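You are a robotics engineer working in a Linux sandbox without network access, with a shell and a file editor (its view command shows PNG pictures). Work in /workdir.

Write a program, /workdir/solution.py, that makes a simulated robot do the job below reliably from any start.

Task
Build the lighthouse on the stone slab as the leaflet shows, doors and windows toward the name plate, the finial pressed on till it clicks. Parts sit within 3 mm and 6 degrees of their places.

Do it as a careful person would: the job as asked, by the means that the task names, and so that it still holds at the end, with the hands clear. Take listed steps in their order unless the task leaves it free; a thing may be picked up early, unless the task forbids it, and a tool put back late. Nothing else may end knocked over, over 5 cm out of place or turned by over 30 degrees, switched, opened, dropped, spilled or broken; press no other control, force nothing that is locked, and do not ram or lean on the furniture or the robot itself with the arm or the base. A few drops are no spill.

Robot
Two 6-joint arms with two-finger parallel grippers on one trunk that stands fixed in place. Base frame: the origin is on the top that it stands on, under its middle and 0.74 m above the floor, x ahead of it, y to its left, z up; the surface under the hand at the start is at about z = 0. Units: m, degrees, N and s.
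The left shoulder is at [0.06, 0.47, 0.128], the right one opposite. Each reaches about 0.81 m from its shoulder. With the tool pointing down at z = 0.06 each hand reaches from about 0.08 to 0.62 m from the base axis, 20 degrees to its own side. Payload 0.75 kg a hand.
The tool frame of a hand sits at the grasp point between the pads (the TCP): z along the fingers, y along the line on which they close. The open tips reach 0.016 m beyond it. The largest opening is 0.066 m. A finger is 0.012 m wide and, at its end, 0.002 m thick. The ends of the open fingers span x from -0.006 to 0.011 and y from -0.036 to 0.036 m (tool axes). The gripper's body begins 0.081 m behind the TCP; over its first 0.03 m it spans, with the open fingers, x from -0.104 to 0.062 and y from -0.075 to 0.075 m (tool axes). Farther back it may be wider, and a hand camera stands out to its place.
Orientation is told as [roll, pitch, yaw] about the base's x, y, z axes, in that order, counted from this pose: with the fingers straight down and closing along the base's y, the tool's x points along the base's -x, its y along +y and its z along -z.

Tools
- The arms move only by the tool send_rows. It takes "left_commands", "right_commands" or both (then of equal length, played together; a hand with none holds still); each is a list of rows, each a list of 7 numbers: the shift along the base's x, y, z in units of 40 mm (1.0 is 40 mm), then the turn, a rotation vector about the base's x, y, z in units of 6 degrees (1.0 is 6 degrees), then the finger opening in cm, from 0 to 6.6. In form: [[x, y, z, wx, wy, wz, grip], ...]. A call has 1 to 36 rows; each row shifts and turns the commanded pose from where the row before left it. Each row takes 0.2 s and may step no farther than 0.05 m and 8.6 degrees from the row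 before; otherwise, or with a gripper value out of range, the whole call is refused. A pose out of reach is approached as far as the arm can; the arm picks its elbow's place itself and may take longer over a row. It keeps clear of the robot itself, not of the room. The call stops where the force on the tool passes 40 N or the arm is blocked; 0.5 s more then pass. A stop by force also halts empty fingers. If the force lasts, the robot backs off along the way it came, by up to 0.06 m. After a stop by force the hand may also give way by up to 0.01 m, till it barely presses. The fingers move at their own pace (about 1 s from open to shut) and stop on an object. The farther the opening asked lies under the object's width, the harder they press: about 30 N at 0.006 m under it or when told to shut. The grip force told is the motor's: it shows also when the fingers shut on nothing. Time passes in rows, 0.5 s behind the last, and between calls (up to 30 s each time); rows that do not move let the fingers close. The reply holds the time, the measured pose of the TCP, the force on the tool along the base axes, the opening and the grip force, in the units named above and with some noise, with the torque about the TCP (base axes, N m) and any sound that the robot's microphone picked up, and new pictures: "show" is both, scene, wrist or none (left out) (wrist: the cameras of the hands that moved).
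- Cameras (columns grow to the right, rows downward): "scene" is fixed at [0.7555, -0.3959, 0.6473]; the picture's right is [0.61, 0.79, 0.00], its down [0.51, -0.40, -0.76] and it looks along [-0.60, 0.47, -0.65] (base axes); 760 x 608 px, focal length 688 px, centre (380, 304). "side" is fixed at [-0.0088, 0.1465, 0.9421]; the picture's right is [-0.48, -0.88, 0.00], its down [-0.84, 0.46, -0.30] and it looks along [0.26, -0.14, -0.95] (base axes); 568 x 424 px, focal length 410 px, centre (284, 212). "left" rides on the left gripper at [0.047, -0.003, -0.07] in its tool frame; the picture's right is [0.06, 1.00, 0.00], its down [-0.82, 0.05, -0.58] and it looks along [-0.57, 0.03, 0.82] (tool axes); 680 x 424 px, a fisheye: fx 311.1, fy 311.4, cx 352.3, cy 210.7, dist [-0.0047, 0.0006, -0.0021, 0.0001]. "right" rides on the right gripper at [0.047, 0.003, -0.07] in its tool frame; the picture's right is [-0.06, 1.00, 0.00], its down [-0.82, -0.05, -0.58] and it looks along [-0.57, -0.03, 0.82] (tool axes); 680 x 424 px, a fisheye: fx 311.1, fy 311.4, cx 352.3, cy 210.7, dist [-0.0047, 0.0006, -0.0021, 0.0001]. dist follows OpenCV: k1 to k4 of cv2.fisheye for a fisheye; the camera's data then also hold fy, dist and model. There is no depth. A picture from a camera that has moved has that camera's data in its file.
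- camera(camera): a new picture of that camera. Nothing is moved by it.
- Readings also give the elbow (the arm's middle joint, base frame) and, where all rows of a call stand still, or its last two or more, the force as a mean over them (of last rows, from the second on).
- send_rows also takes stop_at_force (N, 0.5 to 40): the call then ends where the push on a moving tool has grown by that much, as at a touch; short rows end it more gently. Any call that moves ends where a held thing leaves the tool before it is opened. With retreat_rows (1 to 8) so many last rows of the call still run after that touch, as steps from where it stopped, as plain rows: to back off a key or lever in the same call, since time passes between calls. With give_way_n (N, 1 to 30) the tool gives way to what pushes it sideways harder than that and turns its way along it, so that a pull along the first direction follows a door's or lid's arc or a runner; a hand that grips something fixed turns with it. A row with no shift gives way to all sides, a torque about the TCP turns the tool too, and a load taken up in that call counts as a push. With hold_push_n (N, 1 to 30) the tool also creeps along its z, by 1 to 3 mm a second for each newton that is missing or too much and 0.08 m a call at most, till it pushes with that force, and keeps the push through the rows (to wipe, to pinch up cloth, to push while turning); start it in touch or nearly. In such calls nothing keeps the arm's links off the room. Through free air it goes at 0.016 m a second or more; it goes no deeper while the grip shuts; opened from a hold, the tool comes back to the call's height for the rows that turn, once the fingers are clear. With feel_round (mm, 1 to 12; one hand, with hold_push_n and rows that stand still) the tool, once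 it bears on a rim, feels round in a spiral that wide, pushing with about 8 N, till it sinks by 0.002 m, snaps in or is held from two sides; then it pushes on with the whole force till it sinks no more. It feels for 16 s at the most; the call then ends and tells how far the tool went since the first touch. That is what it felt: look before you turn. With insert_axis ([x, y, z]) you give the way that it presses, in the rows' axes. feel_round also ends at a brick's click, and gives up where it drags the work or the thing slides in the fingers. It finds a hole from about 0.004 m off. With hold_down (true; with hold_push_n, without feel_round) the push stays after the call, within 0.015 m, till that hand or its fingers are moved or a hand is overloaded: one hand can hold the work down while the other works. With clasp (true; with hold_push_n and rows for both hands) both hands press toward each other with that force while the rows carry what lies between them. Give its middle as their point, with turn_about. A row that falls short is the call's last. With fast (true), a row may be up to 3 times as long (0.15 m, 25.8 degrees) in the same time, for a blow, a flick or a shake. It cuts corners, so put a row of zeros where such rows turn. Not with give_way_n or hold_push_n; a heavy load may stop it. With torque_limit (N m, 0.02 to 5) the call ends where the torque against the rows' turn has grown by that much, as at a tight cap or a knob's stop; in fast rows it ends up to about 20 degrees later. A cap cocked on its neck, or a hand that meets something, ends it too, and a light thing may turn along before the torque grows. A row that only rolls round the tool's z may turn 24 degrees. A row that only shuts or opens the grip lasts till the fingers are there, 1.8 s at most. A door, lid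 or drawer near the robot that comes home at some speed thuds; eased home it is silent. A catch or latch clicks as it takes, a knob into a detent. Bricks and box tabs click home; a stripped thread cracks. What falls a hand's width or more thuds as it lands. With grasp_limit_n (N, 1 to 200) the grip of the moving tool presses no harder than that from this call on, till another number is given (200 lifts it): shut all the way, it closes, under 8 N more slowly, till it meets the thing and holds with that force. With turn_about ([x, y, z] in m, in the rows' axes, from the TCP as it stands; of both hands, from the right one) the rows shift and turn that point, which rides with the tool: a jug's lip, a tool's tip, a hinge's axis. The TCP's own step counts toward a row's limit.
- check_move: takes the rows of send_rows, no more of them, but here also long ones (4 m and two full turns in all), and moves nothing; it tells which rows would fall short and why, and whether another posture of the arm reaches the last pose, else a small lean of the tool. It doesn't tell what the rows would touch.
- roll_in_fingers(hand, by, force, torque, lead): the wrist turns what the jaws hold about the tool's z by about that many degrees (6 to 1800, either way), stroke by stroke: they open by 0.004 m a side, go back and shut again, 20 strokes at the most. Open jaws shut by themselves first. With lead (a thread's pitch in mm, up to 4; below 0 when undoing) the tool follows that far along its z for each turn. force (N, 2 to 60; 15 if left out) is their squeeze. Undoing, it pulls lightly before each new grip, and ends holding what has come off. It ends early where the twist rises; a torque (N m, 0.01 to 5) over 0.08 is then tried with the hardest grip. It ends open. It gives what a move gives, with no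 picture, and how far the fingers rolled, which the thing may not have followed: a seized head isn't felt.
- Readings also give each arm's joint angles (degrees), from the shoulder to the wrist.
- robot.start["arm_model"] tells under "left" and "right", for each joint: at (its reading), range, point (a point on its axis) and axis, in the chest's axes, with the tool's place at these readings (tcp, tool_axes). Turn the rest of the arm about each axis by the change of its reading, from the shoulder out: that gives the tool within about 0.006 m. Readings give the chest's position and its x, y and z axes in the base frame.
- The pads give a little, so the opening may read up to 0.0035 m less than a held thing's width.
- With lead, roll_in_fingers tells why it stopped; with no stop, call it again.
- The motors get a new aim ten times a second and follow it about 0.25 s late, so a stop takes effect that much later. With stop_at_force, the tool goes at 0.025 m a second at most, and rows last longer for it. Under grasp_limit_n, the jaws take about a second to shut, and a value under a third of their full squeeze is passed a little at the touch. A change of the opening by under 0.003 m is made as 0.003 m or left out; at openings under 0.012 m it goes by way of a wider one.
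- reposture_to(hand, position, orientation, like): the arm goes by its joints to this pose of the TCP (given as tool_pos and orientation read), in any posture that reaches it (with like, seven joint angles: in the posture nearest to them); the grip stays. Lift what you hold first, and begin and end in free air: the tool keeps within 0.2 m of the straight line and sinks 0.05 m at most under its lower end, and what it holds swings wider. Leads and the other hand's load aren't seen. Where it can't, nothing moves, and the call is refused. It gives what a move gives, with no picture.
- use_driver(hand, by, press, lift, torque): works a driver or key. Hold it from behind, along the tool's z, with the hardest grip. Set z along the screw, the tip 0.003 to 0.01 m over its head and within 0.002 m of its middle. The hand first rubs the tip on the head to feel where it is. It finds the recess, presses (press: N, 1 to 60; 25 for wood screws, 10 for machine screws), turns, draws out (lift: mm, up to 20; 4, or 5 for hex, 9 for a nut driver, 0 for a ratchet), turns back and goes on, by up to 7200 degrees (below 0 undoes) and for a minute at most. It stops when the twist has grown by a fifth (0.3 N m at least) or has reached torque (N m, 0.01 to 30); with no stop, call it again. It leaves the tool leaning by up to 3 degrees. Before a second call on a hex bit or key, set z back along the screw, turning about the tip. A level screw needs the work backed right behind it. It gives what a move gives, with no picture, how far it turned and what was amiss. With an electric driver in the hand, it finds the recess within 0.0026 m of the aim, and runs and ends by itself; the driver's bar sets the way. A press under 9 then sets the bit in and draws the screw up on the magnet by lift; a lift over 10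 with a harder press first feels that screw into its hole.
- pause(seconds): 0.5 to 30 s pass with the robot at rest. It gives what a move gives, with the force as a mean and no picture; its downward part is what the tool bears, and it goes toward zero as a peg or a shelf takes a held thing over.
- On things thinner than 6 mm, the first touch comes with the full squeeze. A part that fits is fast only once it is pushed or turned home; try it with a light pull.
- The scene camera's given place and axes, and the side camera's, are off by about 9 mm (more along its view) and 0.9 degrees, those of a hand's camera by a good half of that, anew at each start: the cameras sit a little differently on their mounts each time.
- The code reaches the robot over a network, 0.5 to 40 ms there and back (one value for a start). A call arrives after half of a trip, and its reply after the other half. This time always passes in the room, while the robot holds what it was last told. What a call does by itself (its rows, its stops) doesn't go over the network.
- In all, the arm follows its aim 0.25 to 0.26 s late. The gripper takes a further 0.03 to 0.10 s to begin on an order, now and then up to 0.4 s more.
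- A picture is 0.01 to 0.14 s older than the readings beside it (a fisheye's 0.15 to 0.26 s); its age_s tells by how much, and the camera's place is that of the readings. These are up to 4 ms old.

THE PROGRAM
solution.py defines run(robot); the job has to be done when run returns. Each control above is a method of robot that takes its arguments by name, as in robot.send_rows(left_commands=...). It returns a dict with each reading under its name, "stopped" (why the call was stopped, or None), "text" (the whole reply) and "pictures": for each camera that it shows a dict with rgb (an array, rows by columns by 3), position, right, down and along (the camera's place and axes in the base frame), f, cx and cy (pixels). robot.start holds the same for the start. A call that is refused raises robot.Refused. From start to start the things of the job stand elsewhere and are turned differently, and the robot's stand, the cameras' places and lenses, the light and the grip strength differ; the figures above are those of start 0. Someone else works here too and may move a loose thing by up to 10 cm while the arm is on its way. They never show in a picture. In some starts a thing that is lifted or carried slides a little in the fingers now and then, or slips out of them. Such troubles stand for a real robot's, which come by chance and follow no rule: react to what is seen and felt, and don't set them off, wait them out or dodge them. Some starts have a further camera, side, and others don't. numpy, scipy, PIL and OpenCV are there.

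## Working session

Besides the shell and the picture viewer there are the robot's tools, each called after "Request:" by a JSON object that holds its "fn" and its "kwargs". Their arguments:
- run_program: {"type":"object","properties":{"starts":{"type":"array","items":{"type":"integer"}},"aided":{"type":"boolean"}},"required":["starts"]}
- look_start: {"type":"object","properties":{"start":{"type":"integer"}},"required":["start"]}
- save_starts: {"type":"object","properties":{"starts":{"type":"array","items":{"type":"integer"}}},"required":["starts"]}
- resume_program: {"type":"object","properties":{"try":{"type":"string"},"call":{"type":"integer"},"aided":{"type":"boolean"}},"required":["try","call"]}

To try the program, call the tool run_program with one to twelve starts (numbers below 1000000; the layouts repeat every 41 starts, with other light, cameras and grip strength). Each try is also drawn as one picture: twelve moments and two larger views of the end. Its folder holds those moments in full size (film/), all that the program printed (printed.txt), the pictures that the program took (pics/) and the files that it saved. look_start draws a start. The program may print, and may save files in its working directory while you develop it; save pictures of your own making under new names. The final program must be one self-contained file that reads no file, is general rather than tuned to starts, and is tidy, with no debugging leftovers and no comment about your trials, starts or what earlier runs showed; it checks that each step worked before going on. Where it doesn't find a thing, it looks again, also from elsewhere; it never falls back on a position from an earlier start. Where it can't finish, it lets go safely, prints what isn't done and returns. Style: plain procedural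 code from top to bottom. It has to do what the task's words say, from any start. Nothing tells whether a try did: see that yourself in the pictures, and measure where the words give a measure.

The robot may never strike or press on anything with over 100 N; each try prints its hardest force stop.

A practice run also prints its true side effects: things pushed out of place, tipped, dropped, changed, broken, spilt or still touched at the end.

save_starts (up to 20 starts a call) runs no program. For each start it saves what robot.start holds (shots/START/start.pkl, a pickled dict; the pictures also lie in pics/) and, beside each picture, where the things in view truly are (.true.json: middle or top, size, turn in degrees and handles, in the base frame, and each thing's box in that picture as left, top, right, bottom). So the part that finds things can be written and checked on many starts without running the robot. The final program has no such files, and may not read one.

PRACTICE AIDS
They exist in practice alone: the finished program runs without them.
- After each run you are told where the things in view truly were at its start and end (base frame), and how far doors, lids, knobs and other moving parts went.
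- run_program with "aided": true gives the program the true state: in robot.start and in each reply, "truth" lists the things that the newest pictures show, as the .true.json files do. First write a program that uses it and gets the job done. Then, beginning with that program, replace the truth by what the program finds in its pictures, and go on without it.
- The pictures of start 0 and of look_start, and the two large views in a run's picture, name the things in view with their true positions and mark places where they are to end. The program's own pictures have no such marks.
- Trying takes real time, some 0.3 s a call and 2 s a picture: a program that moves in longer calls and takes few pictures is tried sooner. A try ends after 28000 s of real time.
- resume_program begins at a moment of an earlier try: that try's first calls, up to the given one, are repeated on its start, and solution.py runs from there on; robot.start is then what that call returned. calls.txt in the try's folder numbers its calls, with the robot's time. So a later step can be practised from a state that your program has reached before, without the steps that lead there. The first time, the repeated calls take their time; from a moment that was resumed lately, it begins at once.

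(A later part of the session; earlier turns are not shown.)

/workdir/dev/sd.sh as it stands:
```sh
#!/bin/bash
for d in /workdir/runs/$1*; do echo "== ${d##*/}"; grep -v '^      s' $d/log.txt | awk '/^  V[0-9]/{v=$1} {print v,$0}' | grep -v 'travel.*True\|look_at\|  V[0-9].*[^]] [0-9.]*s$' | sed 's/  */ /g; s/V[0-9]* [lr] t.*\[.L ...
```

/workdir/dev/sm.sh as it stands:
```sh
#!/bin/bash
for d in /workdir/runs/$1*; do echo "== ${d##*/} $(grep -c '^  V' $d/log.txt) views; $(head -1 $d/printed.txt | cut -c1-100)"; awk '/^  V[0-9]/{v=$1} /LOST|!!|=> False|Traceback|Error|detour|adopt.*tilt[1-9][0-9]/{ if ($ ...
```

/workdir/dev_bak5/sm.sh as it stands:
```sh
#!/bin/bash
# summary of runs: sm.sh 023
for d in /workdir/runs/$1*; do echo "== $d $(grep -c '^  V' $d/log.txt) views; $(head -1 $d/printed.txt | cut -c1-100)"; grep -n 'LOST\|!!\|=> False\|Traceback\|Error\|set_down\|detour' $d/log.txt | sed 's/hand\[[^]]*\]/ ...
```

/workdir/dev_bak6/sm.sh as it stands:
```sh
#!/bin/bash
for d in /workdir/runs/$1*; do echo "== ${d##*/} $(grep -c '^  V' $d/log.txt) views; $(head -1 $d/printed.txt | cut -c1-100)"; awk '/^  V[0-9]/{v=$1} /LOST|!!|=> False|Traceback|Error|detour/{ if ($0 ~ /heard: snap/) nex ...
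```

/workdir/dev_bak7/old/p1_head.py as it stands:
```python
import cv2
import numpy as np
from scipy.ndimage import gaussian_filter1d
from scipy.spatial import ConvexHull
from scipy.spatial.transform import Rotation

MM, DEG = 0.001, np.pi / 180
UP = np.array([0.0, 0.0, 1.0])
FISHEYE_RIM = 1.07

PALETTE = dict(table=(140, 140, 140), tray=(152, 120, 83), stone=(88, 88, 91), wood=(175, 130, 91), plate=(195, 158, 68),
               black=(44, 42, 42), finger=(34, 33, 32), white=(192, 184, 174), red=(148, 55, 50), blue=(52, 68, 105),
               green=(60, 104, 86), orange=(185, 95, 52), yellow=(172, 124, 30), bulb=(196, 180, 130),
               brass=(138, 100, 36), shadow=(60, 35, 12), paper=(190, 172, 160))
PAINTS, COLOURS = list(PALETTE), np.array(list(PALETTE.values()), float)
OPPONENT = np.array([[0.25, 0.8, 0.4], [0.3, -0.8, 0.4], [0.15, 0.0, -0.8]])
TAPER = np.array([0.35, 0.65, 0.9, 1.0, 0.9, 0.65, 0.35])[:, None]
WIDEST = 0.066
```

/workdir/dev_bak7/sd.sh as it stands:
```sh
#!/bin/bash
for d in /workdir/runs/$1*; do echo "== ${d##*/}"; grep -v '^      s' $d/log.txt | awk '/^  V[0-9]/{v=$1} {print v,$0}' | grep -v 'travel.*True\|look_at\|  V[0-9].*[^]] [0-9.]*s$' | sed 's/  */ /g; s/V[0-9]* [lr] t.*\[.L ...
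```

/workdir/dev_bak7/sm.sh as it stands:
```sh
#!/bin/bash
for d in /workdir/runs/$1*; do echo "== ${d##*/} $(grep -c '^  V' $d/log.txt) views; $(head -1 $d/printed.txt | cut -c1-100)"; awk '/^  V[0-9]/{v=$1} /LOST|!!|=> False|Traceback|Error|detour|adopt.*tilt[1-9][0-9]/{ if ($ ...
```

```bash
cd /workdir && cat dev/p1_head.py dev/p9_task.py
```

```text
from functools import lru_cache

import cv2
import numpy as np
from scipy.ndimage import gaussian_filter1d
from scipy.optimize import differential_evolution
from scipy.spatial import ConvexHull
from scipy.spatial.transform import Rotation

MM, DEG = 0.001, np.pi / 180
UP = np.array([0.0, 0.0, 1.0])
FISHEYE_RIM = 1.07

PALETTE = dict(table=(140, 140, 140), tray=(152, 120, 83), stone=(88, 88, 91), wood=(175, 130, 91), plate=(195, 158, 68),
               black=(44, 42, 42), finger=(34, 33, 32), white=(192, 184, 174), red=(148, 55, 50), blue=(52, 68, 105),
               green=(60, 104, 86), orange=(185, 95, 52), yellow=(172, 124, 30), bulb=(196, 180, 130),
               brass=(138, 100, 36), mirror=(118, 77, 20), shadow=(60, 35, 12), paper=(222, 212, 208),
               glass=(147, 130, 110), haze=(163, 167, 145), smoke=(118, 112, 95), rim=(125, 77, 25), glint=(134, 109, 74))
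PAINTS, COLOURS = list(PALETTE), np.array(list(PALETTE.values()), float)
OPPONENT = np.array([[0.25, 0.8, 0.4], [0.3, -0.8, 0.4], [0.15, 0.0, -0.8]])
TAPER = np.array([0.35, 0.65, 0.9, 1.0, 0.9, 0.65, 0.35])[:, None]
SHARP_STEP, SHADOW_STEP = np.array([0.002, 0.057, 0.416, 0.804, 0.416, 0.057, 0.002]), 0.48
WIDEST = 0.066
PAD, TIP = np.array([(2.5, 0, 8), (2.9, 0, 15.8)]) * MM
JOINT_ERROR = np.array([1.5, 1.5, 1.5, 3.0, 2.0, 3.0]) * DEG
DRIFT = (1.0 * MM, 0.25 * DEG)
NUDGE = np.array([1.2 * MM, 1.2 * MM, 0.1 * MM, 0, 0, 0.5 * DEG])
SLIP = np.array([3 * MM, 0.8 * MM, 3 * MM, 3 * DEG, 7 * DEG, 3 * DEG])
ASKEW = [6 * MM] * 3 + [12 * DEG] * 3
SLIDES = ((0, 0), (6, 0), (2, 14), (2, -14), (12, 0), (-5, 0), (7, 14), (7, -14), (3, 30), (3, -30))
ENOUGH, SURE = 0.16, 0.45
HIGH, LEAN, SQUEEZE = 0.31, 32 * DEG, 15


# ---------------------------------------------------------------- planning a part's way

def step_of(base, spot, level, depth, grip, turns=0, clear=None):
    return dict(base=base, seat=pose(np.array([*spot, level]) * MM), depth=depth * MM, grip=grip * MM, turns=turns,
                clear=(clear or depth) * MM)


# What each part stands on, where and how high, how deep it fits, how high it is gripped, and in how many turns it looks right.
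STEPS = {
    "cottage": step_of("slab", SQUARE_PAD, 24, 7.4, 21, turns=1),
    "roof": step_of("cottage", (0, 0), 24.2, 7.8, 18, turns=2),
    "life ring": step_of("slab", BOLLARD, 24, 22, 12),
    "door drum": step_of("slab", ROUND_PAD, 24, 7.4, 25, turns=1),
    "wide red drum": step_of("door drum", (0, 0), 36.2, 7.8, 25),
    "window drum": step_of("wide red drum", (0, 0), 36.2, 7.8, 25, turns=1),
    "narrow red drum": step_of("window drum", (0, 0), 36.2, 7.8, 25),
    "gallery": step_of("narrow red drum", (0, 0), 36.2, 7.8, 13),
    "lamp": step_of("gallery", (0, 0), 12.7, 8.1, 20),
    "lantern": step_of("gallery", (0, 0), 12.7, 8.1, 25, clear=27),
    "dome": step_of("lantern", (0, 0), 28.4, 7.1, 14),
    "finial": step_of("dome", (0, 0), 26.6, 6.5, 12),
}
# Manners of taking a part, for ever tighter spots: how much wider than it the fingers open, how far they may graze what is beside
# it, the pads' shifts (mm) along their width and back from it, and whether they may meet it askew.
MANNERS = (dict(play=10 * MM, graze=0, shifts=[(0, 0)], rough=False),
           dict(play=5 * MM, graze=2 * MM, shifts=[(-3, 0), (0, 0), (3, 0)], rough=False),
           dict(play=4 * MM, graze=3 * MM, shifts=[(-4, 2), (4, 2), (0, 7)], rough=True))


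def base_of(world, part):
    return world["things"][STEPS[part["name"]]["base"]]


def seat_of(world, part, yaw):
    """The pose that a part is to have, turned as near to this yaw as it may be."""
    step, base = STEPS[part["name"]], base_of(world, part)
    if step["turns"]:
        front = yaw_of((base if step["turns"] == 2 else world["things"]["slab"])["T"])
        yaw = yaw + wrap(front - yaw, 2 * np.pi / step["turns"])
    return upright(*apply(base["T"], step["seat"][:3, 3]), yaw)


def misfit(world, part):
    """The step that would take a part to its seat."""
    return difference(seat_of(world, part, yaw_of(part["T"])), part["T"])


def is_seated(world, part):
    error = misfit(world, part)
    return np.hypot(*error[:2]) < 2.5 * MM and abs(error[2]) < 2.5 * MM and np.hypot(*error[3:5]) < 4 * DEG and abs(error[5]) < 4 * DEG


def seats_for(world, part):
    return [seat_of(world, part, yaw) for yaw in np.linspace(0, 2 * np.pi, STEPS[part["name"]]["turns"] or 24, endpoint=False)]


def rests_for(world, part, toppled=(0, 0, 0)):
    """For a few free spots on the trays, on the slab and round it, wide and near ones first, the poses in which a part
    may rest there."""
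    cell, spots = 4 * MM, []
    grid = np.stack(np.meshgrid(*[np.arange(-40, 41) * cell] * 2, [0]), -1).reshape(-1, 3)
    things = known_things(world, [part] * is_held(world, part))
    grounds = [(thing, GROUNDS[thing["name"]]) for thing in things if thing["name"] in GROUNDS]
    for ground, level in grounds + [(world["things"]["slab"], 0)]:
        points, eye = apply(ground["T"], grid) * [1, 1, 0] + level * UP, ground["T"][:3, 3] + 5 * UP
        bare = np.abs(cast(things + [TRUNK], eye, unit(points - eye))[0] - np.linalg.norm(points - eye, axis=1)) < 2.5 * MM
        room = cv2.distanceTransform(np.pad(np.uint8(bare).reshape(81, 81), 1), cv2.DIST_L2, 5)[1:-1, 1:-1].ravel() * cell
        for _ in range(3):
            spots += [(room.max(), points[room.argmax()])] * bool(room.max() > 0.4 * size_of(part) + cell)
            room = room * (np.linalg.norm(points - points[room.argmax()], axis=1) > 60 * MM)
    spots.sort(key=lambda spot: 0.1 * np.linalg.norm(spot[1] - middle(part)) - min(spot[0], 45 * MM))
    return [[pose(spot) @ way for way in attitudes(part, toppled, range(0, 360, 15 if any(toppled) else 30))] for _, spot in spots]


def backed_off(T):
    return raised(T @ pose(-30 * MM * UP), 20 * MM)


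def closing_lines(part, rough):
    """The directions over the table in which the fingers can shut on a part as it rests: squarely, or else roughly."""
    x, y, z = part["T"][:3, :3].T
    if is_round(part) and abs(z[2]) > 0.99:
        return np.arctan2(x[1], x[0]) + np.arange(0, 360, 15) * DEG
    lines = [np.cross(UP, z)] + [z] * (part["name"] in ("lamp", "finial")) if is_round(part) else [x, y]
    steepest = min(abs(line[2]) for line in lines) + 0.15
    square = [np.arctan2(line[1], line[0]) + turn for line in lines for turn in (0, np.pi) if abs(line[2]) < steepest]
    return square[0] + np.arange(0, 360, 15) * DEG if rough else square


def grips_for(part, manner):
    """Ways to take a part as it rests, with the fingertips off the ground: the tool's pose and the width between the pads."""
    points, tips = apply(part["T"], surface_points(part["shape"], 3 * MM)), surface_points(jaws(0), 2 * MM)
    centre = middle(part) if manner["rough"] else apply(part["T"], STEPS[part["name"]]["grip"] * UP)
    for tilt in range(-30, 46, 15) if manner["rough"] else range(0, 51, 10) if stands(part) else range(-45, 51, 5):
        for line in closing_lines(part, manner["rough"]):
            axes = tool_axes(line + 90 * DEG, tilt * DEG)
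            across = (points - centre) @ axes[:, 1]
            for aside, back in manner["shifts"] if np.ptp(across) < WIDEST - 4 * MM else ():
                T = pose(centre + axes @ ([aside * MM, (across.max() + across.min()) / 2, -back * MM] - PAD), axes)
                yield raised(T, max(0, points[:, 2].min() + 2 * MM - apply(T, tips)[:, 2].min())), np.ptp(across)


def comfort(arm, T, height, hand, obstacles, lean, weight):
    """How well the hand gets down to a pose from this height and away again; it is best with the fingers at this lean."""
    if abs(tilt_of(T)) > 70 * DEG:
        return -9
    return ease(arm, [T, raised(T, 8 * MM), raised(T, height), backed_off(T)], hand, obstacles) + 1 - weight * abs(tilt_of(T) - lean)


def best_goal(arm, part, grip, goals, hand, obstacles, tried):
    """The best of these poses to bring a part to with this grip, and its merit. tried keeps what has been worked out."""
    options = [(-9, None)]
    for goal in goals:
        T = goal @ grip
        key = goal[:3, 3].round(3).tobytes(), np.round(12 * T[:3, :3]).astype(int).tobytes()
        if key not in tried:
            tried[key] = comfort(arm, T, STEPS[part["name"]]["clear"] + 15 * MM, hand, obstacles, LEAN, 0.7)
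        options.append((tried[key] - 0.02 * abs(yaw_of(goal @ inverse(part["T"]))), goal))
    return max(options, key=lambda option: option[0])


def picks_for(world, part, manner):
    """The hands and grips that can take a part in this manner, best first; those like one that has failed rank lower."""
    obstacles, picks = known_things(world, [part]), []
    for T, width in grips_for(part, manner):
        opening = min(WIDEST, round(width + manner["play"], 3))
        points, room = hand_points(opening)
        hand = points, room - manner["graze"]
        trust = 0.8 ** sum(np.linalg.norm(difference(T, missed) * np.repeat([20, 1], 3)) < 0.5 for missed in part["missed"])
        trust *= 1 - 0.9 * width / size_of(part) * manner["rough"]
        picks += [dict(merit=trust * comfort(arm, T, 22 * MM, hand, obstacles, LEAN, 0.35 * (not manner["graze"])), arm=arm, hand=hand,
                       grip=inverse(part["T"]) @ T, width=width, opening=opening) for arm in world["arms"].values()]
    return sorted((pick for pick in picks if pick["merit"] > 0), key=lambda pick: -pick["merit"])


def plan_for(world, part, picks, goals):
    """The best of these picks, with the best of these poses to bring the part to as its goal. None if there is no way."""
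    obstacles, best = known_things(world, [part]), dict(merit=0)
    tried, blocked = {side: {} for side in world["arms"]}, dict.fromkeys(world["arms"], 0)
    for pick in picks:
        arm, grip = pick["arm"], pick["grip"]
        if pick["merit"] < best["merit"] - 3:
            break
        place, goal = best_goal(arm, part, grip, goals, pick["hand"], obstacles, tried[arm["side"]])
        if place > 0 and pick["merit"] + place > best["merit"] and blocked[arm["side"]] < 6:
            if route(arm, raised(part["T"] @ grip, 30 * MM), raised(goal @ grip, 30 * MM), pick["hand"], obstacles)[0] > 3 * MM:
                blocked[arm["side"]] += 1
            else:
                best = dict(pick, merit=pick["merit"] + place, goal=goal)
    return best if best["merit"] else None


def plan_to_seat(world, part, picks):
    """The best plan to seat a part, among the picks that let the hand's camera look down on the seat."""
    return plan_for(world, part, [pick for pick in picks if tilt_of(pick["grip"]) < 61 * DEG], seats_for(world, part))


def next_move(world, part):
    """A plan to bring a part to its seat or else to where a hand can take it on; one that is upside down is laid on its side
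    first. None if no hand can take it."""
    sides = [turn for turn in TOPPLED[part["name"]] if sum(turn) < 100 and not stands(part)]
    detours = []
    for manner in MANNERS:
        picks = picks_for(world, part, manner)
        if not manner["rough"] and (plan := plan_to_seat(world, part, picks)):
            return dict(plan, direct=True)
        for goals in (goals for turn in [(0, 0, 0)] + sides for goals in rests_for(world, part, turn) if picks):
            if plan := plan_for(world, part, picks, goals):
                there = dict(part, T=plan["goal"])
                detours.append(dict(plan, direct=False))
                if plan_to_seat(world, there, picks_for(world, there, MANNERS[0])):
                    return detours[-1]
        if detours and manner["graze"]:
            return max(detours, key=lambda plan: plan["merit"] + plan["goal"][2, 2])


# ---------------------------------------------------------------- taking and placing

def withdraw(world, arm):
    """Open the fingers and draw them back from what they were round."""
    arm["holds"] = None
    set_fingers(world, arm, max(arm["opening"], arm["width"] + 10 * MM))
    away = difference(backed_off(arm["T"]), arm["T"])
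    lift(world, arm, away[2] - 8 * MM, away[:2])
    open_wide(world, arm)


def close_on(world, part, plan):
    """Bring the fingers round a part, looking twice on the way, and shut them. Tells whether they hold it."""
    arm, grip, planned = plan["arm"], plan["grip"], part["T"]
    take_turn(world, arm)
    if ease(arm, [backed_off(planned @ grip)], hand_points(arm["width"]), known_things(world)) < 0:
        set_fingers(world, arm, plan["opening"])
    arrived = travel(world, arm, backed_off(planned @ grip))
    look(world, arm, part)
    moved = difference(part["T"], planned)
    part["missed"] += [planned @ grip] * (not arrived)
    if not arrived or not part["score"] or np.linalg.norm(moved[:3]) > 15 * MM or np.linalg.norm(moved[3:]) > 12 * DEG:
        return False
    set_fingers(world, arm, plan["opening"])
    sink(world, arm, arm, raised(part["T"] @ grip, 22 * MM), 2 * MM, 4 * MM)
    look(world, arm)
    if part["score"] and sink(world, arm, arm, part["T"] @ grip, 0.8 * MM, 1 * MM):
        set_fingers(world, arm, 0, grasp_limit_n=SQUEEZE)
        if (plan["width"] - 6.5 * MM if plan["direct"] else 0.55 * plan["width"]) < arm["width"] < plan["width"] + 3 * MM:
            held, centre = inverse(arm["T"]) @ part["T"], STEPS[part["name"]]["grip"] * UP
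            held[1, 3] += (apply(inverse(grip), centre) - apply(held, centre))[1]
            attach(world, part, arm, held, [1 * MM] * 3 + [2 * DEG] * 2 + [DEG])
            arm.update(holds=part, held_width=arm["width"])
            return True
        arm["opening"] = plan["opening"]
    part.update(missed=part["missed"] + [planned @ grip], may="lean")
    withdraw(world, arm)
    doubt(world, part, resting(part, part["T"], 4 * MM))
    look(world, arm, part)
    return False


def seat_in_view(world, part):
    """Whether the last picture showed the slab and what is built on it as believed, with the part's seat under the part."""
    work = [thing for thing in known_things(world) if thing["built"] or thing["name"] == "slab"]
    return (sum((thing["support"] - ENOUGH) * thing["edges"] for thing in work) > 0 and part["score"] and base_of(world, part)["score"]
            and np.linalg.norm(misfit(world, part)[:2]) < 20 * MM)


def fit_in(world, arm, part, yaw):
    """Carry the held part over its seat and let it down onto it, trying a little to the sides if it lands on the rim."""
    step = STEPS[part["name"]]
    if not travel(world, arm, raised(seat_of(world, part, yaw), step["clear"] + 22 * MM) @ inverse(part["T"]) @ arm["T"]):
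        return False
    for attempt, aside in enumerate(np.array([(0, 0, 0), (0, 0, 0), (1, 0, 0), (-1, 0, 0), (0, 1, 0), (0, -1, 0)]) * 0.9 * MM):
        doubt_grip(world, arm, 0.4)
        look(world, arm)
        heights = [step["clear"] + 3 * MM] * (step["clear"] > step["depth"] and not attempt) + [step["depth"] + 7 * MM]
        for height in heights:
            if arm["holds"] is None or not seat_in_view(world, part):
                return False
            sink(world, arm, part, raised(seat_of(world, part, yaw_of(part["T"])), height), 0.8 * MM, 2 * MM)
        doubt_grip(world, arm, 0.12)
        look(world, arm)
        if arm["holds"] is None:
            return False
        error = misfit(world, part)
        if np.hypot(*error[:2]) < 3 * MM and -error[2] > step["depth"] + MM and np.linalg.norm(error[3:]) < 3.5 * DEG:
            goal = pose(about("z", np.arctan2(-arm["T"][0, 1], arm["T"][1, 1])) @ aside) @ seat_of(world, part, yaw_of(part["T"]))
            lower(world, arm, part, goal, step["depth"])
            doubt_grip(world, arm, 0.4)
            loosen(world)
            look(world, arm)
            if -misfit(world, part)[2] < step["depth"] - 3.5 * MM:
                return True
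        lift(world, arm, 14 * MM)
    return False


def see_on_seat(world, arm, part):
    """Look whether a part that the hand has left is on its seat, askew over it, or gone."""
    view, left_at = take_view(world, arm), part["T"]
    track(world, arm, view, [part])
    seat = seat_of(world, part, yaw_of(left_at))
    seat = upright(*seat[:3, 3], yaw_of(left_at))
    seated = match_from(world, arm, view, part, seat, [0.7 * MM] * 2 + [0.5 * MM] + [0.5 * DEG] * 2 + [2 * DEG])
    free = best_of(match_from(world, arm, view, part, T, [2 * MM] * 3 + [4 * DEG] * 2 + [2 * DEG]) for T in (raised(seat, 4 * MM), left_at))
    if seated["score"] > max(0.72 * free["score"], ENOUGH):
        base = base_of(world, part)
        T = upright(*(seated["T"][:2, 3] + seat[:2, 3]) / 2, seat[2, 3], yaw_of(seated["T"]))
        attach(world, part, base, inverse(base["T"]) @ T, [0.5 * MM] * 2 + [0.2 * MM] + [0.1 * DEG] * 2 + [2 * DEG])
        part.update(score=1, faced=False)
    elif free["score"] > 1.5 * ENOUGH:
        believe(world, part, free["T"], [3 * MM] * 3 + [5 * DEG] * 3)
        part.update(score=1)
    else:
        part.update(known=False, score=0, may="lean")
    study(world, arm, view)


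def set_down(world, arm, part, goal):
    """Put the held part down on level ground and see where it has come to rest."""
    for height in (45 * MM, 35 * MM):
        if travel(world, arm, raised(goal, height) @ inverse(part["T"]) @ arm["T"]):
            break
    look(world, arm)
    if arm["holds"] is not None:
        sink(world, arm, part, raised(goal, 5 * MM), 3 * MM, 2 * MM)
        lower(world, arm, part, goal, 4 * MM)
        believe(world, part, goal, resting(part, goal, 4 * MM))
    withdraw(world, arm)
    look(world, arm, part)


def carry(world, part):
    """One go at bringing a part to its seat. Where no hand can do that, or it doesn't go in, the part is put down for
    the next go. One that no hand can take is looked for anew."""
    plan = next_move(world, part)
    if plan is None:
        part.update(known=False, score=0)
        return
    arm, origin = plan["arm"], part["T"]
    if close_on(world, part, plan):
        lift(world, arm, 30 * MM)
        look(world, arm)
        if plan["direct"] and arm["holds"] is not None and fit_in(world, arm, part, yaw_of(plan["goal"])):
            withdraw(world, arm)
            see_on_seat(world, arm, part)
        elif arm["holds"] is not None:
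            rests = sum(rests_for(world, part), [origin] * bool(origin[2, 3] < 0.035))
            merit, rest = best_goal(arm, part, inverse(part["T"]) @ arm["T"], rests, hand_points(arm["width"]), known_things(world, [part]), {})
            set_down(world, arm, part, plan["goal"] if not plan["direct"] else rest if merit > 0 else origin)
        else:
            lift(world, arm, 30 * MM)
            open_wide(world, arm)
            see_on_seat(world, arm, part)


def has_clicked(world):
    """Whether a push fit was last heard snapping in rather than popping out."""
    return world["heard"].rfind("snap") > world["heard"].rfind("pop")


def tips_on(part, axes):
    """The hand's pose, with these axes, that has the fingertips on top of a standing part."""
    return pose(apply(part["T"], part["shape"]["high"] * UP) - axes @ TIP, axes)


def press_home(world, part):
    """Set the nearly shut fingertips on the seated finial and push it straight down till it clicks. The command leads the
    hand by what the joints give under that push, and comes back the same way."""
    hand, obstacles = hand_points(WIDEST), known_things(world, [part])
    ways = [tool_axes(azimuth * DEG, tilt * DEG) for azimuth in range(0, 360, 15) for tilt in range(0, 40, 5)]
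    merit, arm, axes = max(((comfort(arm, tips_on(part, axes), 22 * MM, hand, obstacles, 0, 2), arm, axes)
                            for arm in world["arms"].values() for axes in ways), key=lambda option: option[0])
    if merit < 0:
        return
    take_turn(world, arm)
    arrived = travel(world, arm, raised(tips_on(part, axes), 30 * MM))
    look(world, arm)
    if not arrived or not part["score"] or np.linalg.norm(difference(tips_on(part, axes), arm["T"])[:2]) > 20 * MM:
        return
    sink(world, arm, arm, raised(tips_on(part, axes), 11 * MM), 1.5 * MM, 2 * MM)
    look(world, arm)
    set_fingers(world, arm, 5 * MM)
    if part["score"] and sink(world, arm, arm, raised(tips_on(part, axes), 2.5 * MM), 0.8 * MM, 1.5 * MM):
        J, goal, way = jacobian(arm, arm["q"]), tips_on(part, axes), [arm["command"]]
        give = J @ J[2] / (J[2] @ J[2])
        while 0 < len(way) < 32 and arm["force"][2] < 34 and arm["T"][2, 3] > goal[2, 3] - 5 * MM and not has_clicked(world):
            step = difference(goal, arm["T"]) * [0.25, 0.25, 0, 0.3, 0.3, 0.3] - 2.5 * MM * give
            way = way + [arm["command"]] if send(world, arm, [nudged(arm["command"], step)]) else []
        send(world, arm, way[::-3] + (way[:1] or [arm["command"]]))
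    lift(world, arm, 30 * MM)
    open_wide(world, arm)
    see_on_seat(world, arm, part)


# ---------------------------------------------------------------- the job

def recheck(world, parts):
    """Look from a few sides at built parts that were last missed in their places. Those that still aren't seen count as
    not built, unless they bear one that is."""
    for part in parts[::-1]:
        for turn in (60, 150, -60):
            if part["built"] and not part["score"]:
                look_at(world, middle(part), yaw_of(world["things"]["slab"]["T"]) + turn * DEG, 0.22, 55 * DEG)
        if part["built"] and not part["score"]:
            part["score"] = max((other["score"] for other in parts if other["built"] and base_of(world, other) is part), default=0)
            part["built"] = part["known"] = bool(part["score"])


def work_on(world, part):
    """Take the next step toward a part that has been found being seen to sit right."""
    find_front(world, part)
    if not part["score"]:
        return
    if not is_seated(world, part):
        carry(world, part)
    elif part["name"] == "finial" and not has_clicked(world):
        press_home(world, part)
    else:
        part["built"] = True


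def build(world, parts):
    """Work on the first part that isn't built, till all are, or one can't be found or has had too many goes.
    Tells whether all are built."""
    goes = dict.fromkeys(PARTS, 0)
    while part := next((part for part in parts if not part["built"]), None):
        goes[part["name"]] += 1
        if goes[part["name"]] > 14 or not find(world, world["things"]["slab"]) or not find(world, part):
            return False
        work_on(world, part)
        recheck(world, parts)
    return True


def inspect(world, parts):
    """Look at the finished work from two sides. A part that isn't seen on its seat counts as not built.
    Tells whether all are built."""
    slab = world["things"]["slab"]
    for part in parts:
        part["score"] = 1
    for turn in (50, 130):
        look_at(world, slab["T"][:3, 3] + 0.1 * UP, yaw_of(slab["T"]) + turn * DEG, 0.3, 55 * DEG)
    recheck(world, parts)
    for part in parts:
        part["built"] = part["built"] and is_seated(world, part)
    return all(part["built"] for part in parts)


def run(robot):
    world = make_world(robot)
    parts = [world["things"][name] for name in PARTS]
    try:
        survey(world)
        for name in SEARCH_ORDER:
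            find(world, world["things"][name], everywhere=False)
        for _ in range(2):
            if not build(world, parts) or inspect(world, parts):
                break
    except robot.Refused as refusal:
        print("The robot refused a move:", refusal)
    for arm in world["arms"].values():
        park(world, arm)
    undone = [part["name"] for part in parts if not part["built"]]
    print("Not done: " + ", ".join(undone) if undone else "The lighthouse is built and the finial has clicked.")
```

Request:
{"fn": "run_program", "kwargs": {"starts": [11205,11412,11536,11619,12033,12116], "aided": true}}

```text
start 11205: the program ran to its end; ended at 1423 s after 1042 calls; force stops 0; side effects: none; picture: runs/032_start11205/film.png
truly, at the start (base frame, m): stone slab middle [0.446, -0.016, 0.023], turned 11.0 degrees; door drum middle [0.387, -0.281, 0.027], turned 87.0 degrees; wide red drum middle [0.497, -0.192, 0.027], turned 87.0 degrees; window drum middle [0.492, -0.287, 0.027], turned 87.0 degrees; narrow red drum middle [0.392, -0.187, 0.027], turned 87.0 degrees; black gallery middle [0.371, 0.15, 0.017], turned 94.0 degrees; yellow lamp middle [0.359, 0.212, 0.019], turned 94.0 degrees; clear lantern middle [0.36, 0.267, 0.023], turned 94.0 degrees; green dome middle [0.438, 0.153, 0.022], turned 94.0 degrees; white cottage middle [0.5, 0.167, 0.021], turned 94.0 degrees; red roof middle [0.493, 0.262, 0.021], turned 94.0 degrees; orange life ring middle [0.425, 0.272, 0.01], turned 94.0 degrees; brass finial middle [0.4, 0.212, 0.012], turned 14.0 degrees; lantern tray middle [0.429, 0.212, 0.008], turned 94.0 degrees; lighthouse leaflet middle [0.178, 0.021, 0.133], turned 91.0 degrees; tower tray middle [0.44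, -0.234, 0.008], turned 87.0 degrees
truly, at the end (base frame, m): stone slab middle [0.446, -0.016, 0.023], turned 11.0 degrees; door drum middle [0.408, -0.014, 0.046], turned 11.0 degrees; wide red drum middle [0.408, -0.014, 0.082], turned 87.0 degrees; window drum middle [0.409, -0.014, 0.118], turned 13.0 degrees; narrow red drum middle [0.409, -0.013, 0.154], turned 87.0 degrees; black gallery middle [0.409, -0.013, 0.18], turned 155.0 degrees; yellow lamp middle [0.41, -0.013, 0.195], turned 16.0 degrees; clear lantern middle [0.41, -0.012, 0.199], turned 94.0 degrees; green dome middle [0.41, -0.012, 0.227], turned 94.0 degrees; white cottage middle [0.485, 0.015, 0.04], turned 12.0 degrees; red roof middle [0.485, 0.015, 0.065], turned 13.0 degrees; orange life ring middle [0.5, -0.042, 0.029], turned 65.0 degrees; brass finial middle [0.41, -0.012, 0.247], turned 80.0 degrees; toy boat middle [0.5, -0.55, 0.018], turned 160.0 degrees; tower tray middle [0.44, -0.234, 0.008], turned 87.0 degrees; lantern tray middle [0.428, 0.214, 0.008], turned 94.0 degrees
The lighthouse is built and the finial has clicked.
pics 129 cpu 264 worst (3.7, 'lantern') (2.0, 'window drum') tilt 0

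start 11412: the program ran to its end; ended at 1269 s after 788 calls; force stops 0; side effects: none; picture: runs/032_start11412/film.png
truly, at the start (base frame, m): stone slab middle [0.279, 0.058, 0.023], turned 3.0 degrees; door drum middle [0.353, 0.333, 0.027], turned -93.0 degrees; wide red drum middle [0.243, 0.244, 0.027], turned -93.0 degrees; window drum middle [0.248, 0.339, 0.027], turned -93.0 degrees; narrow red drum middle [0.348, 0.238, 0.027], turned -93.0 degrees; black gallery middle [0.385, -0.104, 0.017], turned -85.0 degrees; yellow lamp middle [0.37, -0.161, 0.019], turned -34.0 degrees; clear lantern middle [0.397, -0.221, 0.023], turned -85.0 degrees; green dome middle [0.318, -0.107, 0.022], turned -85.0 degrees; white cottage middle [0.256, -0.122, 0.021], turned -85.0 degrees; red roof middle [0.263, -0.217, 0.021], turned -85.0 degrees; orange life ring middle [0.332, -0.226, 0.01], turned -85.0 degrees; brass finial middle [0.331, -0.186, 0.012], turned 142.0 degrees; lantern tray middle [0.327, -0.166, 0.008], turned -85.0 degrees; lighthouse leaflet middle [0.577, 0.064, 0.133], turned -92.0 degrees; tower tray middle [0.3, 0.286, 0.008], turned -93.0 degrees
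truly, at the end (base frame, m): stone slab middle [0.278, 0.058, 0.023], turned 3.0 degrees; door drum middle [0.241, 0.064, 0.046], turned 2.0 degrees; wide red drum middle [0.242, 0.064, 0.082], turned -94.0 degrees; window drum middle [0.242, 0.064, 0.118], turned 4.0 degrees; narrow red drum middle [0.242, 0.064, 0.154], turned -93.0 degrees; black gallery middle [0.242, 0.064, 0.18], turned -86.0 degrees; yellow lamp middle [0.243, 0.063, 0.195], turned -33.0 degrees; clear lantern middle [0.242, 0.063, 0.199], turned -84.0 degrees; green dome middle [0.242, 0.063, 0.227], turned -100.0 degrees; white cottage middle [0.322, 0.082, 0.04], turned 2.0 degrees; red roof middle [0.321, 0.081, 0.065], turned 2.0 degrees; orange life ring middle [0.328, 0.025, 0.029], turned -83.0 degrees; brass finial middle [0.242, 0.063, 0.247], turned 160.0 degrees; tower tray middle [0.3, 0.286, 0.008], turned -93.0 degrees; toy boat middle [0.25, 0.6, 0.018], turned -20.0 degrees; lantern tray middle [0.327, -0.166, 0.008], turned -85.0 degrees
The lighthouse is built and the finial has clicked.
pics 114 cpu 275 worst (2.6, 'lamp') (1.0, 'window drum') tilt 0

start 11536: the program ran to its end; ended at 1026 s after 699 calls; force stops 0; side effects: none; picture: runs/032_start11536/film.png
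truly, at the start (base frame, m): stone slab middle [0.317, 0.062, 0.023], turned -102.0 degrees; door drum middle [0.357, 0.34, 0.027], turned -92.0 degrees; wide red drum middle [0.249, 0.25, 0.027], turned -92.0 degrees; window drum middle [0.252, 0.345, 0.027], turned -92.0 degrees; narrow red drum middle [0.354, 0.246, 0.027], turned -92.0 degrees; black gallery middle [0.392, -0.112, 0.017], turned -90.0 degrees; yellow lamp middle [0.4, -0.175, 0.019], turned -90.0 degrees; clear lantern middle [0.395, -0.23, 0.023], turned -90.0 degrees; green dome middle [0.325, -0.11, 0.022], turned -90.0 degrees; white cottage middle [0.262, -0.12, 0.021], turned -90.0 degrees; red roof middle [0.262, -0.215, 0.021], turned -90.0 degrees; orange life ring middle [0.33, -0.23, 0.01], turned -90.0 degrees; brass finial middle [0.328, -0.177, 0.012], turned -37.0 degrees; lantern tray middle [0.33, -0.17, 0.008], turned -90.0 degrees; tower tray middle [0.305, 0.293, 0.008], turned -92.0 degrees; lighthouse leaflet middle [0.603, 0.088, 0.133], turned -91.0 degrees
truly, at the end (base frame, m): stone slab middle [0.317, 0.062, 0.023], turned -102.0 degrees; door drum middle [0.333, 0.096, 0.046], turned -102.0 degrees; wide red drum middle [0.333, 0.096, 0.082], turned -96.0 degrees; window drum middle [0.333, 0.096, 0.118], turned -103.0 degrees; narrow red drum middle [0.333, 0.096, 0.154], turned -93.0 degrees; black gallery middle [0.334, 0.096, 0.18], turned -135.0 degrees; yellow lamp middle [0.334, 0.096, 0.195], turned 27.0 degrees; clear lantern middle [0.334, 0.096, 0.199], turned -115.0 degrees; green dome middle [0.334, 0.095, 0.227], turned -90.0 degrees; white cottage middle [0.328, 0.013, 0.04], turned -102.0 degrees; red roof middle [0.328, 0.012, 0.065],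 turned -102.0 degrees; orange life ring middle [0.271, 0.022, 0.029], turned -88.0 degrees; brass finial middle [0.334, 0.095, 0.247], turned -117.0 degrees; tower tray middle [0.305, 0.292, 0.008], turned -92.0 degrees; toy boat middle [0.25, 0.6, 0.018], turned -20.0 degrees; lantern tray middle [0.331, -0.169, 0.008], turned -90.0 degrees
The lighthouse is built and the finial has clicked.
pics 97 cpu 200 worst (2.3, 'roof') (1.0, 'window drum') tilt 0

start 11619: the program ran to its end; ended at 1311 s after 614 calls; force stops 1, the hardest at 40 N; side effects: none; picture: runs/032_start11619/film.png
truly, at the start (base frame, m): stone slab middle [0.289, 0.085, 0.023], turned 3.0 degrees; door drum middle [0.346, 0.355, 0.027], turned -84.0 degrees; wide red drum middle [0.25, 0.25, 0.027], turned -84.0 degrees; window drum middle [0.241, 0.344, 0.027], turned -84.0 degrees; narrow red drum middle [0.355, 0.26, 0.027], turned -84.0 degrees; black gallery middle [0.392, -0.112, 0.017], turned -90.0 degrees; yellow lamp middle [0.378, -0.178, 0.019], turned -120.0 degrees; clear lantern middle [0.395, -0.23, 0.023], turned -90.0 degrees; green dome middle [0.325, -0.11, 0.022], turned -90.0 degrees; white cottage middle [0.262, -0.12, 0.021], turned -90.0 degrees; red roof middle [0.262, -0.215, 0.021], turned -90.0 degrees; orange life ring middle [0.33, -0.23, 0.01], turned -90.0 degrees; brass finial middle [0.335, -0.17, 0.016], turned -90.0 degrees; lantern tray middle [0.33, -0.17, 0.008], turned -90.0 degrees; tower tray middle [0.301, 0.3, 0.008], turned -84.0 degrees; lighthouse leaflet middle [0.571, 0.047, 0.133], turned -88.0 degrees
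truly, at the end (base frame, m): stone slab middle [0.289, 0.085, 0.023], turned 3.0 degrees; door drum middle [0.346, 0.355, 0.027], turned -84.0 degrees; wide red drum middle [0.25, 0.25, 0.027], turned -84.0 degrees; window drum middle [0.241, 0.344, 0.027], turned -84.0 degrees; narrow red drum middle [0.355, 0.26, 0.027], turned -84.0 degrees; black gallery middle [0.365, -0.146, 0.017], turned -95.0 degrees; yellow lamp middle [0.348, -0.204, 0.019], turned -125.0 degrees; clear lantern middle [0.368, -0.271, 0.023], turned -92.0 degrees; green dome middle [0.298, -0.139, 0.022], turned -95.0 degrees; white cottage middle [0.333, 0.11, 0.04], turned 3.0 degrees; red roof middle [0.333, 0.11, 0.065], turned 3.0 degrees; orange life ring middle [0.276, -0.261, 0.01], turned -53.0 degrees; brass finial middle [0.303, -0.2, 0.016], turned -95.0 degrees; tower tray middle [0.301, 0.3, 0.008], turned -84.0 degrees; lantern tray middle [0.298, -0.2, 0.008], turned -95.0 degrees
Not done: life ring, door drum, wide red drum, window drum, narrow red drum, gallery, lamp, lantern, dome, finial
pics 77 cpu 562 worst (419.2, 'lantern') (87.0, 'window drum') tilt 0

start 12033: the program ran to its end; ended at 1220 s after 767 calls; force stops 0; side effects: none; picture: runs/032_start12033/film.png
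truly, at the start (base frame, m): stone slab middle [0.292, 0.07, 0.023], turned -23.0 degrees; door drum middle [0.362, 0.358, 0.027], turned -104.0 degrees; wide red drum middle [0.237, 0.291, 0.027], turned -104.0 degrees; window drum middle [0.26, 0.383, 0.027], turned -104.0 degrees; narrow red drum middle [0.339, 0.266, 0.027], turned -104.0 degrees; black gallery middle [0.394, -0.135, 0.017], turned -94.0 degrees; yellow lamp middle [0.35, -0.203, 0.019], turned 163.0 degrees; clear lantern middle [0.389, -0.253, 0.023], turned -94.0 degrees; green dome middle [0.327, -0.128, 0.022], turned -94.0 degrees; white cottage middle [0.263, -0.134, 0.021], turned -94.0 degrees; red roof middle [0.257, -0.229, 0.021], turned -94.0 degrees; orange life ring middle [0.324, -0.249, 0.01], turned -94.0 degrees; brass finial middle [0.323, -0.054, 0.007], turned -101.0 degrees; lantern tray middle [0.328, -0.189, 0.008], turned -94.0 degrees; lighthouse leaflet middle [0.567, -0.016, 0.133], turned -90.0 degrees; tower tray middle [0.301, 0.322, 0.008], turned -104.0 degrees
truly, at the end (base frame, m): stone slab middle [0.291, 0.072, 0.023], turned -24.0 degrees; door drum middle [0.26, 0.095, 0.046], turned -20.0 degrees; wide red drum middle [0.26, 0.095, 0.082], turned -105.0 degrees; window drum middle [0.259, 0.095, 0.118], turned -24.0 degrees; narrow red drum middle [0.259, 0.094, 0.154], turned -105.0 degrees; black gallery middle [0.259, 0.094, 0.18], turned -94.0 degrees; yellow lamp middle [0.259, 0.094, 0.195], turned -122.0 degrees; clear lantern middle [0.259, 0.094, 0.199], turned -33.0 degrees; green dome middle [0.26, 0.094, 0.227], turned -94.0 degrees; white cottage middle [0.341, 0.074, 0.04], turned -24.0 degrees; red roof middle [0.341, 0.074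, 0.065], turned -24.0 degrees; orange life ring middle [0.32, 0.02, 0.029], turned -45.0 degrees; brass finial middle [0.26, 0.094, 0.247], turned 5.0 degrees; tower tray middle [0.301, 0.322, 0.008], turned -104.0 degrees; toy boat middle [0.25, 0.6, 0.018], turned -20.0 degrees; lantern tray middle [0.328, -0.189, 0.008], turned -94.0 degrees
The lighthouse is built and the finial has clicked.
pics 112 cpu 287 worst (1.6, 'window drum') (4.0, 'door drum') tilt 0

start 12116: the program ran to its end; ended at 1081 s after 735 calls; force stops 0; side effects: none; picture: runs/032_start12116/film.png
truly, at the start (base frame, m): stone slab middle [0.231, 0.044, 0.023], turned 97.0 degrees; door drum middle [0.304, 0.323, 0.027], turned -101.0 degrees; wide red drum middle [0.183, 0.249, 0.027], turned -101.0 degrees; window drum middle [0.201, 0.343, 0.027], turned -101.0 degrees; narrow red drum middle [0.286, 0.23, 0.027], turned -101.0 degrees; black gallery middle [0.342, -0.112, 0.017], turned -90.0 degrees; yellow lamp middle [0.35, -0.175, 0.019], turned -90.0 degrees; clear lantern middle [0.345, -0.23, 0.023], turned -90.0 degrees; green dome middle [0.275, -0.11, 0.022], turned -90.0 degrees; white cottage middle [0.212, -0.12, 0.021], turned -90.0 degrees; red roof middle [0.212, -0.215, 0.021], turned -90.0 degrees; orange life ring middle [0.28, -0.23, 0.01], turned -90.0 degrees; brass finial middle [0.259, -0.156, 0.012], turned 133.0 degrees; lantern tray middle [0.28, -0.17, 0.008], turned -90.0 degrees; lighthouse leaflet middle [0.505, 0.067, 0.133], turned -90.0 degrees; tower tray middle [0.245, 0.283, 0.008], turned -101.0 degrees
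truly, at the end (base frame, m): stone slab middle [0.231, 0.044, 0.023], turned 97.0 degrees; door drum middle [0.227, 0.007, 0.046], turned 95.0 degrees; wide red drum middle [0.227, 0.007, 0.082], turned -101.0 degrees; window drum middle [0.227, 0.007, 0.118], turned 96.0 degrees; narrow red drum middle [0.227, 0.007, 0.154], turned -101.0 degrees; black gallery middle [0.227, 0.006, 0.18], turned -13.0 degrees; yellow lamp middle [0.227, 0.006, 0.195], turned -12.0 degrees; clear lantern middle [0.226, 0.006, 0.199], turned -90.0 degrees; green dome middle [0.226, 0.005, 0.227], turned -89.0 degrees; white cottage middle [0.205, 0.087, 0.04], turned 97.0 degrees; red roof middle [0.204, 0.088, 0.065], turned -83.0 degrees; orange life ring middle [0.261, 0.097, 0.029], turned -119.0 degrees; brass finial middle [0.226, 0.005, 0.247], turned -121.0 degrees; tower tray middle [0.245, 0.283, 0.008], turned -101.0 degrees; toy boat middle [0.2, 0.6, 0.018], turned -20.0 degrees; lantern tray middle [0.28, -0.17, 0.008], turned -90.0 degrees
The lighthouse is built and the finial has clicked.
pics 96 cpu 205 worst (2.4, 'roof') (2.0, 'door drum') tilt 0
```

```bash
cd /workdir && dev/sm.sh 032 150 14; dev/sd.sh 032_start11619 150 70
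```

```text
== 032_start11205 129 views; The lighthouse is built and the finial has clicked.
V1  adopt finial 0.00>0.63 [398.6 211.7 12.2] up0.0 err[-1.4 -0.3 0.2] tilt88
V22 PLAN life ring left 5.7 pick 30 place 30 w29 open39 to [326.6 48.2 0. ] detour up1.0>1.0
V28  !! MOVED life ring [325. 51. 5.] [408. 79. 5.] tilt 0 since V 28
V98  !! SLID finial [ 1.5 0.8 -6.8 -6.6 23.4 1.2]
V99  !! c 679 ['left SHORT: row 14 (row 14: the arm is stretched; short by 0.005 m and 2.0 degrees)']
V99  travel finial => False w13.7 q[ -50. 54. 4. -13. 104. -145.] 0.6s
V99  fit_in finial => False w13.7 q[ -50. 54. 4. -13. 104. -145.] 0.6s
V101  !! NARROW next_move 5.9
== 032_start11412 114 views; The lighthouse is built and the finial has clicked.
V2  adopt finial 0.00>0.55 [ 338.6 -199.6 11.9] up-0.0 err[ 7.6 -13.6 -0.1] tilt88
V7 SURVEY leaflet [ 8. -9.] -1.2; !! door drum [13. -9.] -0.8;
V22  !! MOVED finial [ 333. -184. 12.] [ 276. -158. 12.] tilt 85 since V 22
V23 LOST finial'] 3.4s
V24 LOST window drum'] 3.4s
V35  adopt finial 0.00>0.60 [ 277.4 -160.5 12. ] up0.0 err[ 1.4 -2.5 0. ] tilt85
V100  adopt finial 0.60>0.66 [ 282.5 -163. 11.9] up-0.0 err[ 6.5 -5. -0.1] tilt85
V101  close_on finial => False 2.7s
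== 032_start11536 97 views; The lighthouse is built and the finial has clicked.
V2  adopt finial 0.00>0.63 [ 331.3 -176.8 12.1] up0.0 err[3.3 0.2 0.1] tilt88
== 032_start11619 77 views; Not done: life ring, door drum, wide red drum, window drum, narrow red drum, gallery, lamp, lantern,
V13  !! MOVED roof [ 262. -215. 21.] [ 298. -231. 21.] tilt 0 since V 13
V13  !! MOVED life ring [ 330. -230. 10.] [ 338. -230. 10.] tilt 0 since V 13
V14  close_on roof => False 12.1s
V15  close_on roof => False 8.4s
V17  !! MOVED roof [ 299. -231. 21.] [ 338. -233. 22.] tilt 5 since V 17
V17  !! MOVED life ring [ 339. -229. 10.] [ 367. -218. 10.] tilt 0 since V 17
V18 LOST life ring'] 7.2s
V18  close_on roof => False 16.8s
V18 PLAN roof right 5.9 pick 30 place 29 w47 open57 to [ 260. -228.4 5. ] detour up1.0>1.0
V20  !! c 172 ["right SHORT: row 1 (row 1: the arm can't take that pose from this posture; short by 0.0 m and 3.0 degrees)"]
V20  !! MOVED gallery [ 392. -112. 17.] [ 390. -117. 17.] tilt 0 since V 20
V20  !! MOVED lamp [ 378. -178. 19.] [ 376. -183. 19.] tilt 0 since V 20
V20  !! MOVED lantern [ 396. -230. 23.] [ 392. -235. 23.] tilt 0 since V 20
V20  !! MOVED dome [ 325. -110. 22.] [ 323. -114. 22.] tilt 0 since V 20
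== 032_start12033 112 views; The lighthouse is built and the finial has clicked.
V6  adopt finial 0.00>0.59 [325.2 -54. 7.1] up0.0 err[ 2.2 -0. 0.1] tilt88
V22  !! MOVED lantern [ 389. -253. 23.] [ 404. -226. 23.] tilt 0 since V 22
V23 LOST lantern'] 1.6s
V24  !! SLID life ring [-0.4 -0.1 -2.5 1.8 -2.7 -0. ]
V82  !! SLID lantern [ 0.1 0.5 -4.1 1.2 -0.2 0. ]
V87 LOST lantern'] 2.2s
V93  !! NARROW next_move 4.8
V93  !! NARROW next_move 6.2
V93  !! NARROW next_move 4.7
V93  !! NARROW next_move 2.5
V93  !! NARROW next_move 5.6
V93  !! NARROW next_move 6.5
== 032_start12116 96 views; The lighthouse is built and the finial has clicked.
V2  adopt finial 0.00>0.60 [ 260.7 -160.7 11.9] up-0.0 err[ 1.7 -4.7 -0.1] tilt88
V88 LOST lantern'] 0.8s
== 032_start11619
V3 SURVEY leaflet [-9. 3.] 0.6;
V13 adopt roof 0.00>0.45 [ 303 -231 27. ] up0 err[ 5 -0 6. ] tilt0
V13 !! MOVED roof [ 262. -215. 21.] [ 298. -231. 21.] tilt 0 since V 13
V13 !! MOVED life ring [ 330. -230. 10.] [ 338. -230. 10.] tilt 0 since V 13
V14 close_on roof => False 12.1s
V14 PLAN roof right 5 pick -10 place 34 to [327 113 48] 
V14 adopt roof 0.45>0.71 [ 297 -228 20] up1 err[-0 2 -0] tilt0
V15 close_on roof => False 8.4s
V17 adopt roof 0.00>0.56 [ 336 -231 21] up1 err[-1 1 -0] tilt5
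V17 !! MOVED roof [ 299. -231. 21.] [ 338. -233. 22.] tilt 5 since V 17
V17 !! MOVED life ring [ 339. -229. 10.] [ 367. -218. 10.] tilt 0 since V 17
V18 LOST life ring'] 7.2s
V18 close_on roof => False 16.8s
V18 PLAN roof right 5 pick 30 place 29 to [ 260. -228 5. ] detour up1.0>1.0
V18 adopt life ring 0.00>0.47 [ 365 -215 9] up1 err[-1 2 -0] tilt0
V20 !! c 172 ["right SHORT: row 1 (row 1: the arm can't take that pose from this posture; short by 0 m and 3 degrees)"]
V20 !! MOVED gallery [ 392. -112. 17.] [ 390. -117. 17.] tilt 0 since V 20
V20 !! MOVED lamp [ 378. -178. 19.] [ 376. -183. 19.] tilt 0 since V 20
V20 !! MOVED lantern [ 396. -230. 23.] [ 392. -235. 23.] tilt 0 since V 20
V20 !! MOVED dome [ 325. -110. 22.] [ 323. -114. 22.] tilt 0 since V 20
V20 !! MOVED roof [ 338. -233. 22.] [ 328. -237. 22.] tilt 5 since V 20
V20 !! MOVED life ring [ 367. -218. 10.] [ 358. -225. 10.] tilt 0 since V 20
V20 !! MOVED finial [ 335. -170. 16.] [ 333. -174. 16.] tilt 0 since V 20
V20 !! MOVED lantern tray [ 330. -170. 8.] [ 328. -174. 8.] tilt 0 since V 20
V21 close_on roof => False 22.9s
V21 PLAN roof right 5 pick 10 place 5 to [ 273 -165 5. ] detour up1.0>1.0
V22 adopt roof 0.00>0.49 [ 328 -233 22] up1 err[ 1 4 -0] tilt8
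V23 !! SLID roof [ -3. -10 0 -1 2 11]
V23 !! MOVED lantern [ 392. -235. 23.] [ 391. -239. 23.] tilt 0 since V 23
V35 !! c 301 ["right SHORT: row 1 (row 1: the arm can't take that pose from this posture; short by 0 m and 3 degrees)"]
V35 !! MOVED gallery [ 390. -120. 17.] [ 386. -121. 17.] tilt 0 since V 35
V35 !! MOVED lamp [ 375. -186. 19.] [ 370. -186. 19.] tilt 0 since V 35
V35 !! MOVED lantern [ 391. -239. 23.] [ 386. -239. 23.] tilt 0 since V 35
V35 !! MOVED dome [ 323. -117. 22.] [ 319. -117. 22.] tilt 0 since V 35
V35 !! MOVED life ring [ 358. -227. 10.] [ 352. -227. 10.] tilt 0 since V 35
V35 !! MOVED finial [ 332. -177. 16.] [ 327. -177. 16.] tilt 0 since V 35
V35 !! MOVED lantern tray [ 327. -177. 8.] [ 322. -177. 8.] tilt 0 since V 35
V36 close_on life ring => False 17.6s
V38 !! MOVED lamp [ 370. -186. 19.] [ 371. -182. 19.] tilt 0 since V 38
V39 close_on life ring => False 22.8s
V39 !! MOVED lantern [ 385. -241. 23.] [ 388. -249. 23.] tilt 0 since V 39
V41 !! MOVED gallery [ 386. -123. 17.] [ 381. -124. 17.] tilt 0 since V 41
V41 !! MOVED lamp [ 371. -182. 19.] [ 366. -183. 19.] tilt 0 since V 41
V41 !! MOVED lantern [ 388. -249. 23.] [ 382. -250. 23.] tilt 0 since V 41
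V41 !! MOVED dome [ 319. -118. 22.] [ 314. -119. 22.] tilt 0 since V 41
V41 !! MOVED life ring [ 352. -228. 10.] [ 344. -230. 10.] tilt 0 since V 41
V41 !! MOVED finial [ 327. -179. 16.] [ 322. -179. 16.] tilt 0 since V 41
V41 !! MOVED lantern tray [ 322. -179. 8.] [ 317. -179. 8.] tilt 0 since V 41
V42 close_on life ring => False 30.3s
V44 !! MOVED lantern [ 382. -250. 23.] [ 386. -249. 23.] tilt 0 since V 44
V45 close_on life ring => False 28.3s
V47 !! MOVED life ring [ 347. -229. 10.] [ 323. -231. 10.] tilt 0 since V 47
V48 close_on life ring => False 24.8s
V51 close_on life ring => False 22.1s
V53 !! c 439 ["right SHORT: row 1 (row 1: the arm can't take that pose from this posture; short by 0 m and 3 degrees)"]
V53 !! MOVED gallery [ 383. -123. 17.] [ 379. -127. 17.] tilt 0 since V 53
V53 !! MOVED lamp [ 368. -182. 19.] [ 363. -185. 19.] tilt 0 since V 53
V53 !! MOVED lantern [ 386. -249. 23.] [ 380. -253. 23.] tilt 0 since V 53
V53 !! MOVED dome [ 317. -118. 22.] [ 313. -121. 22.] tilt 0 since V 53
V53 !! MOVED life ring [ 323. -231. 10.] [ 317. -234. 10.] tilt 0 since V 53
V53 !! MOVED finial [ 324. -179. 16.] [ 319. -182. 16.] tilt 0 since V 53
V53 !! MOVED lantern tray [ 319. -179. 8.] [ 314. -182. 8.] tilt 0 since V 53
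V54 close_on life ring => False 25.8s
V57 close_on life ring => False 27.2s
V60 close_on life ring => False 30.3s
V62 !! MOVED gallery [ 375. -129. 17.] [ 373. -135. 17.] tilt 0 since V 62
V62 !! MOVED lamp [ 358. -187. 19.] [ 356. -193. 19.] tilt 0 since V 62
V62 !! MOVED lantern [ 374. -255. 23.] [ 372. -261. 23.] tilt 0 since V 62
V62 !! MOVED dome [ 308. -123. 22.] [ 306. -128. 22.] tilt 0 since V 62
V62 !! MOVED life ring [ 311. -237. 10.] [ 308. -242. 10.] tilt 0 since V 62
```

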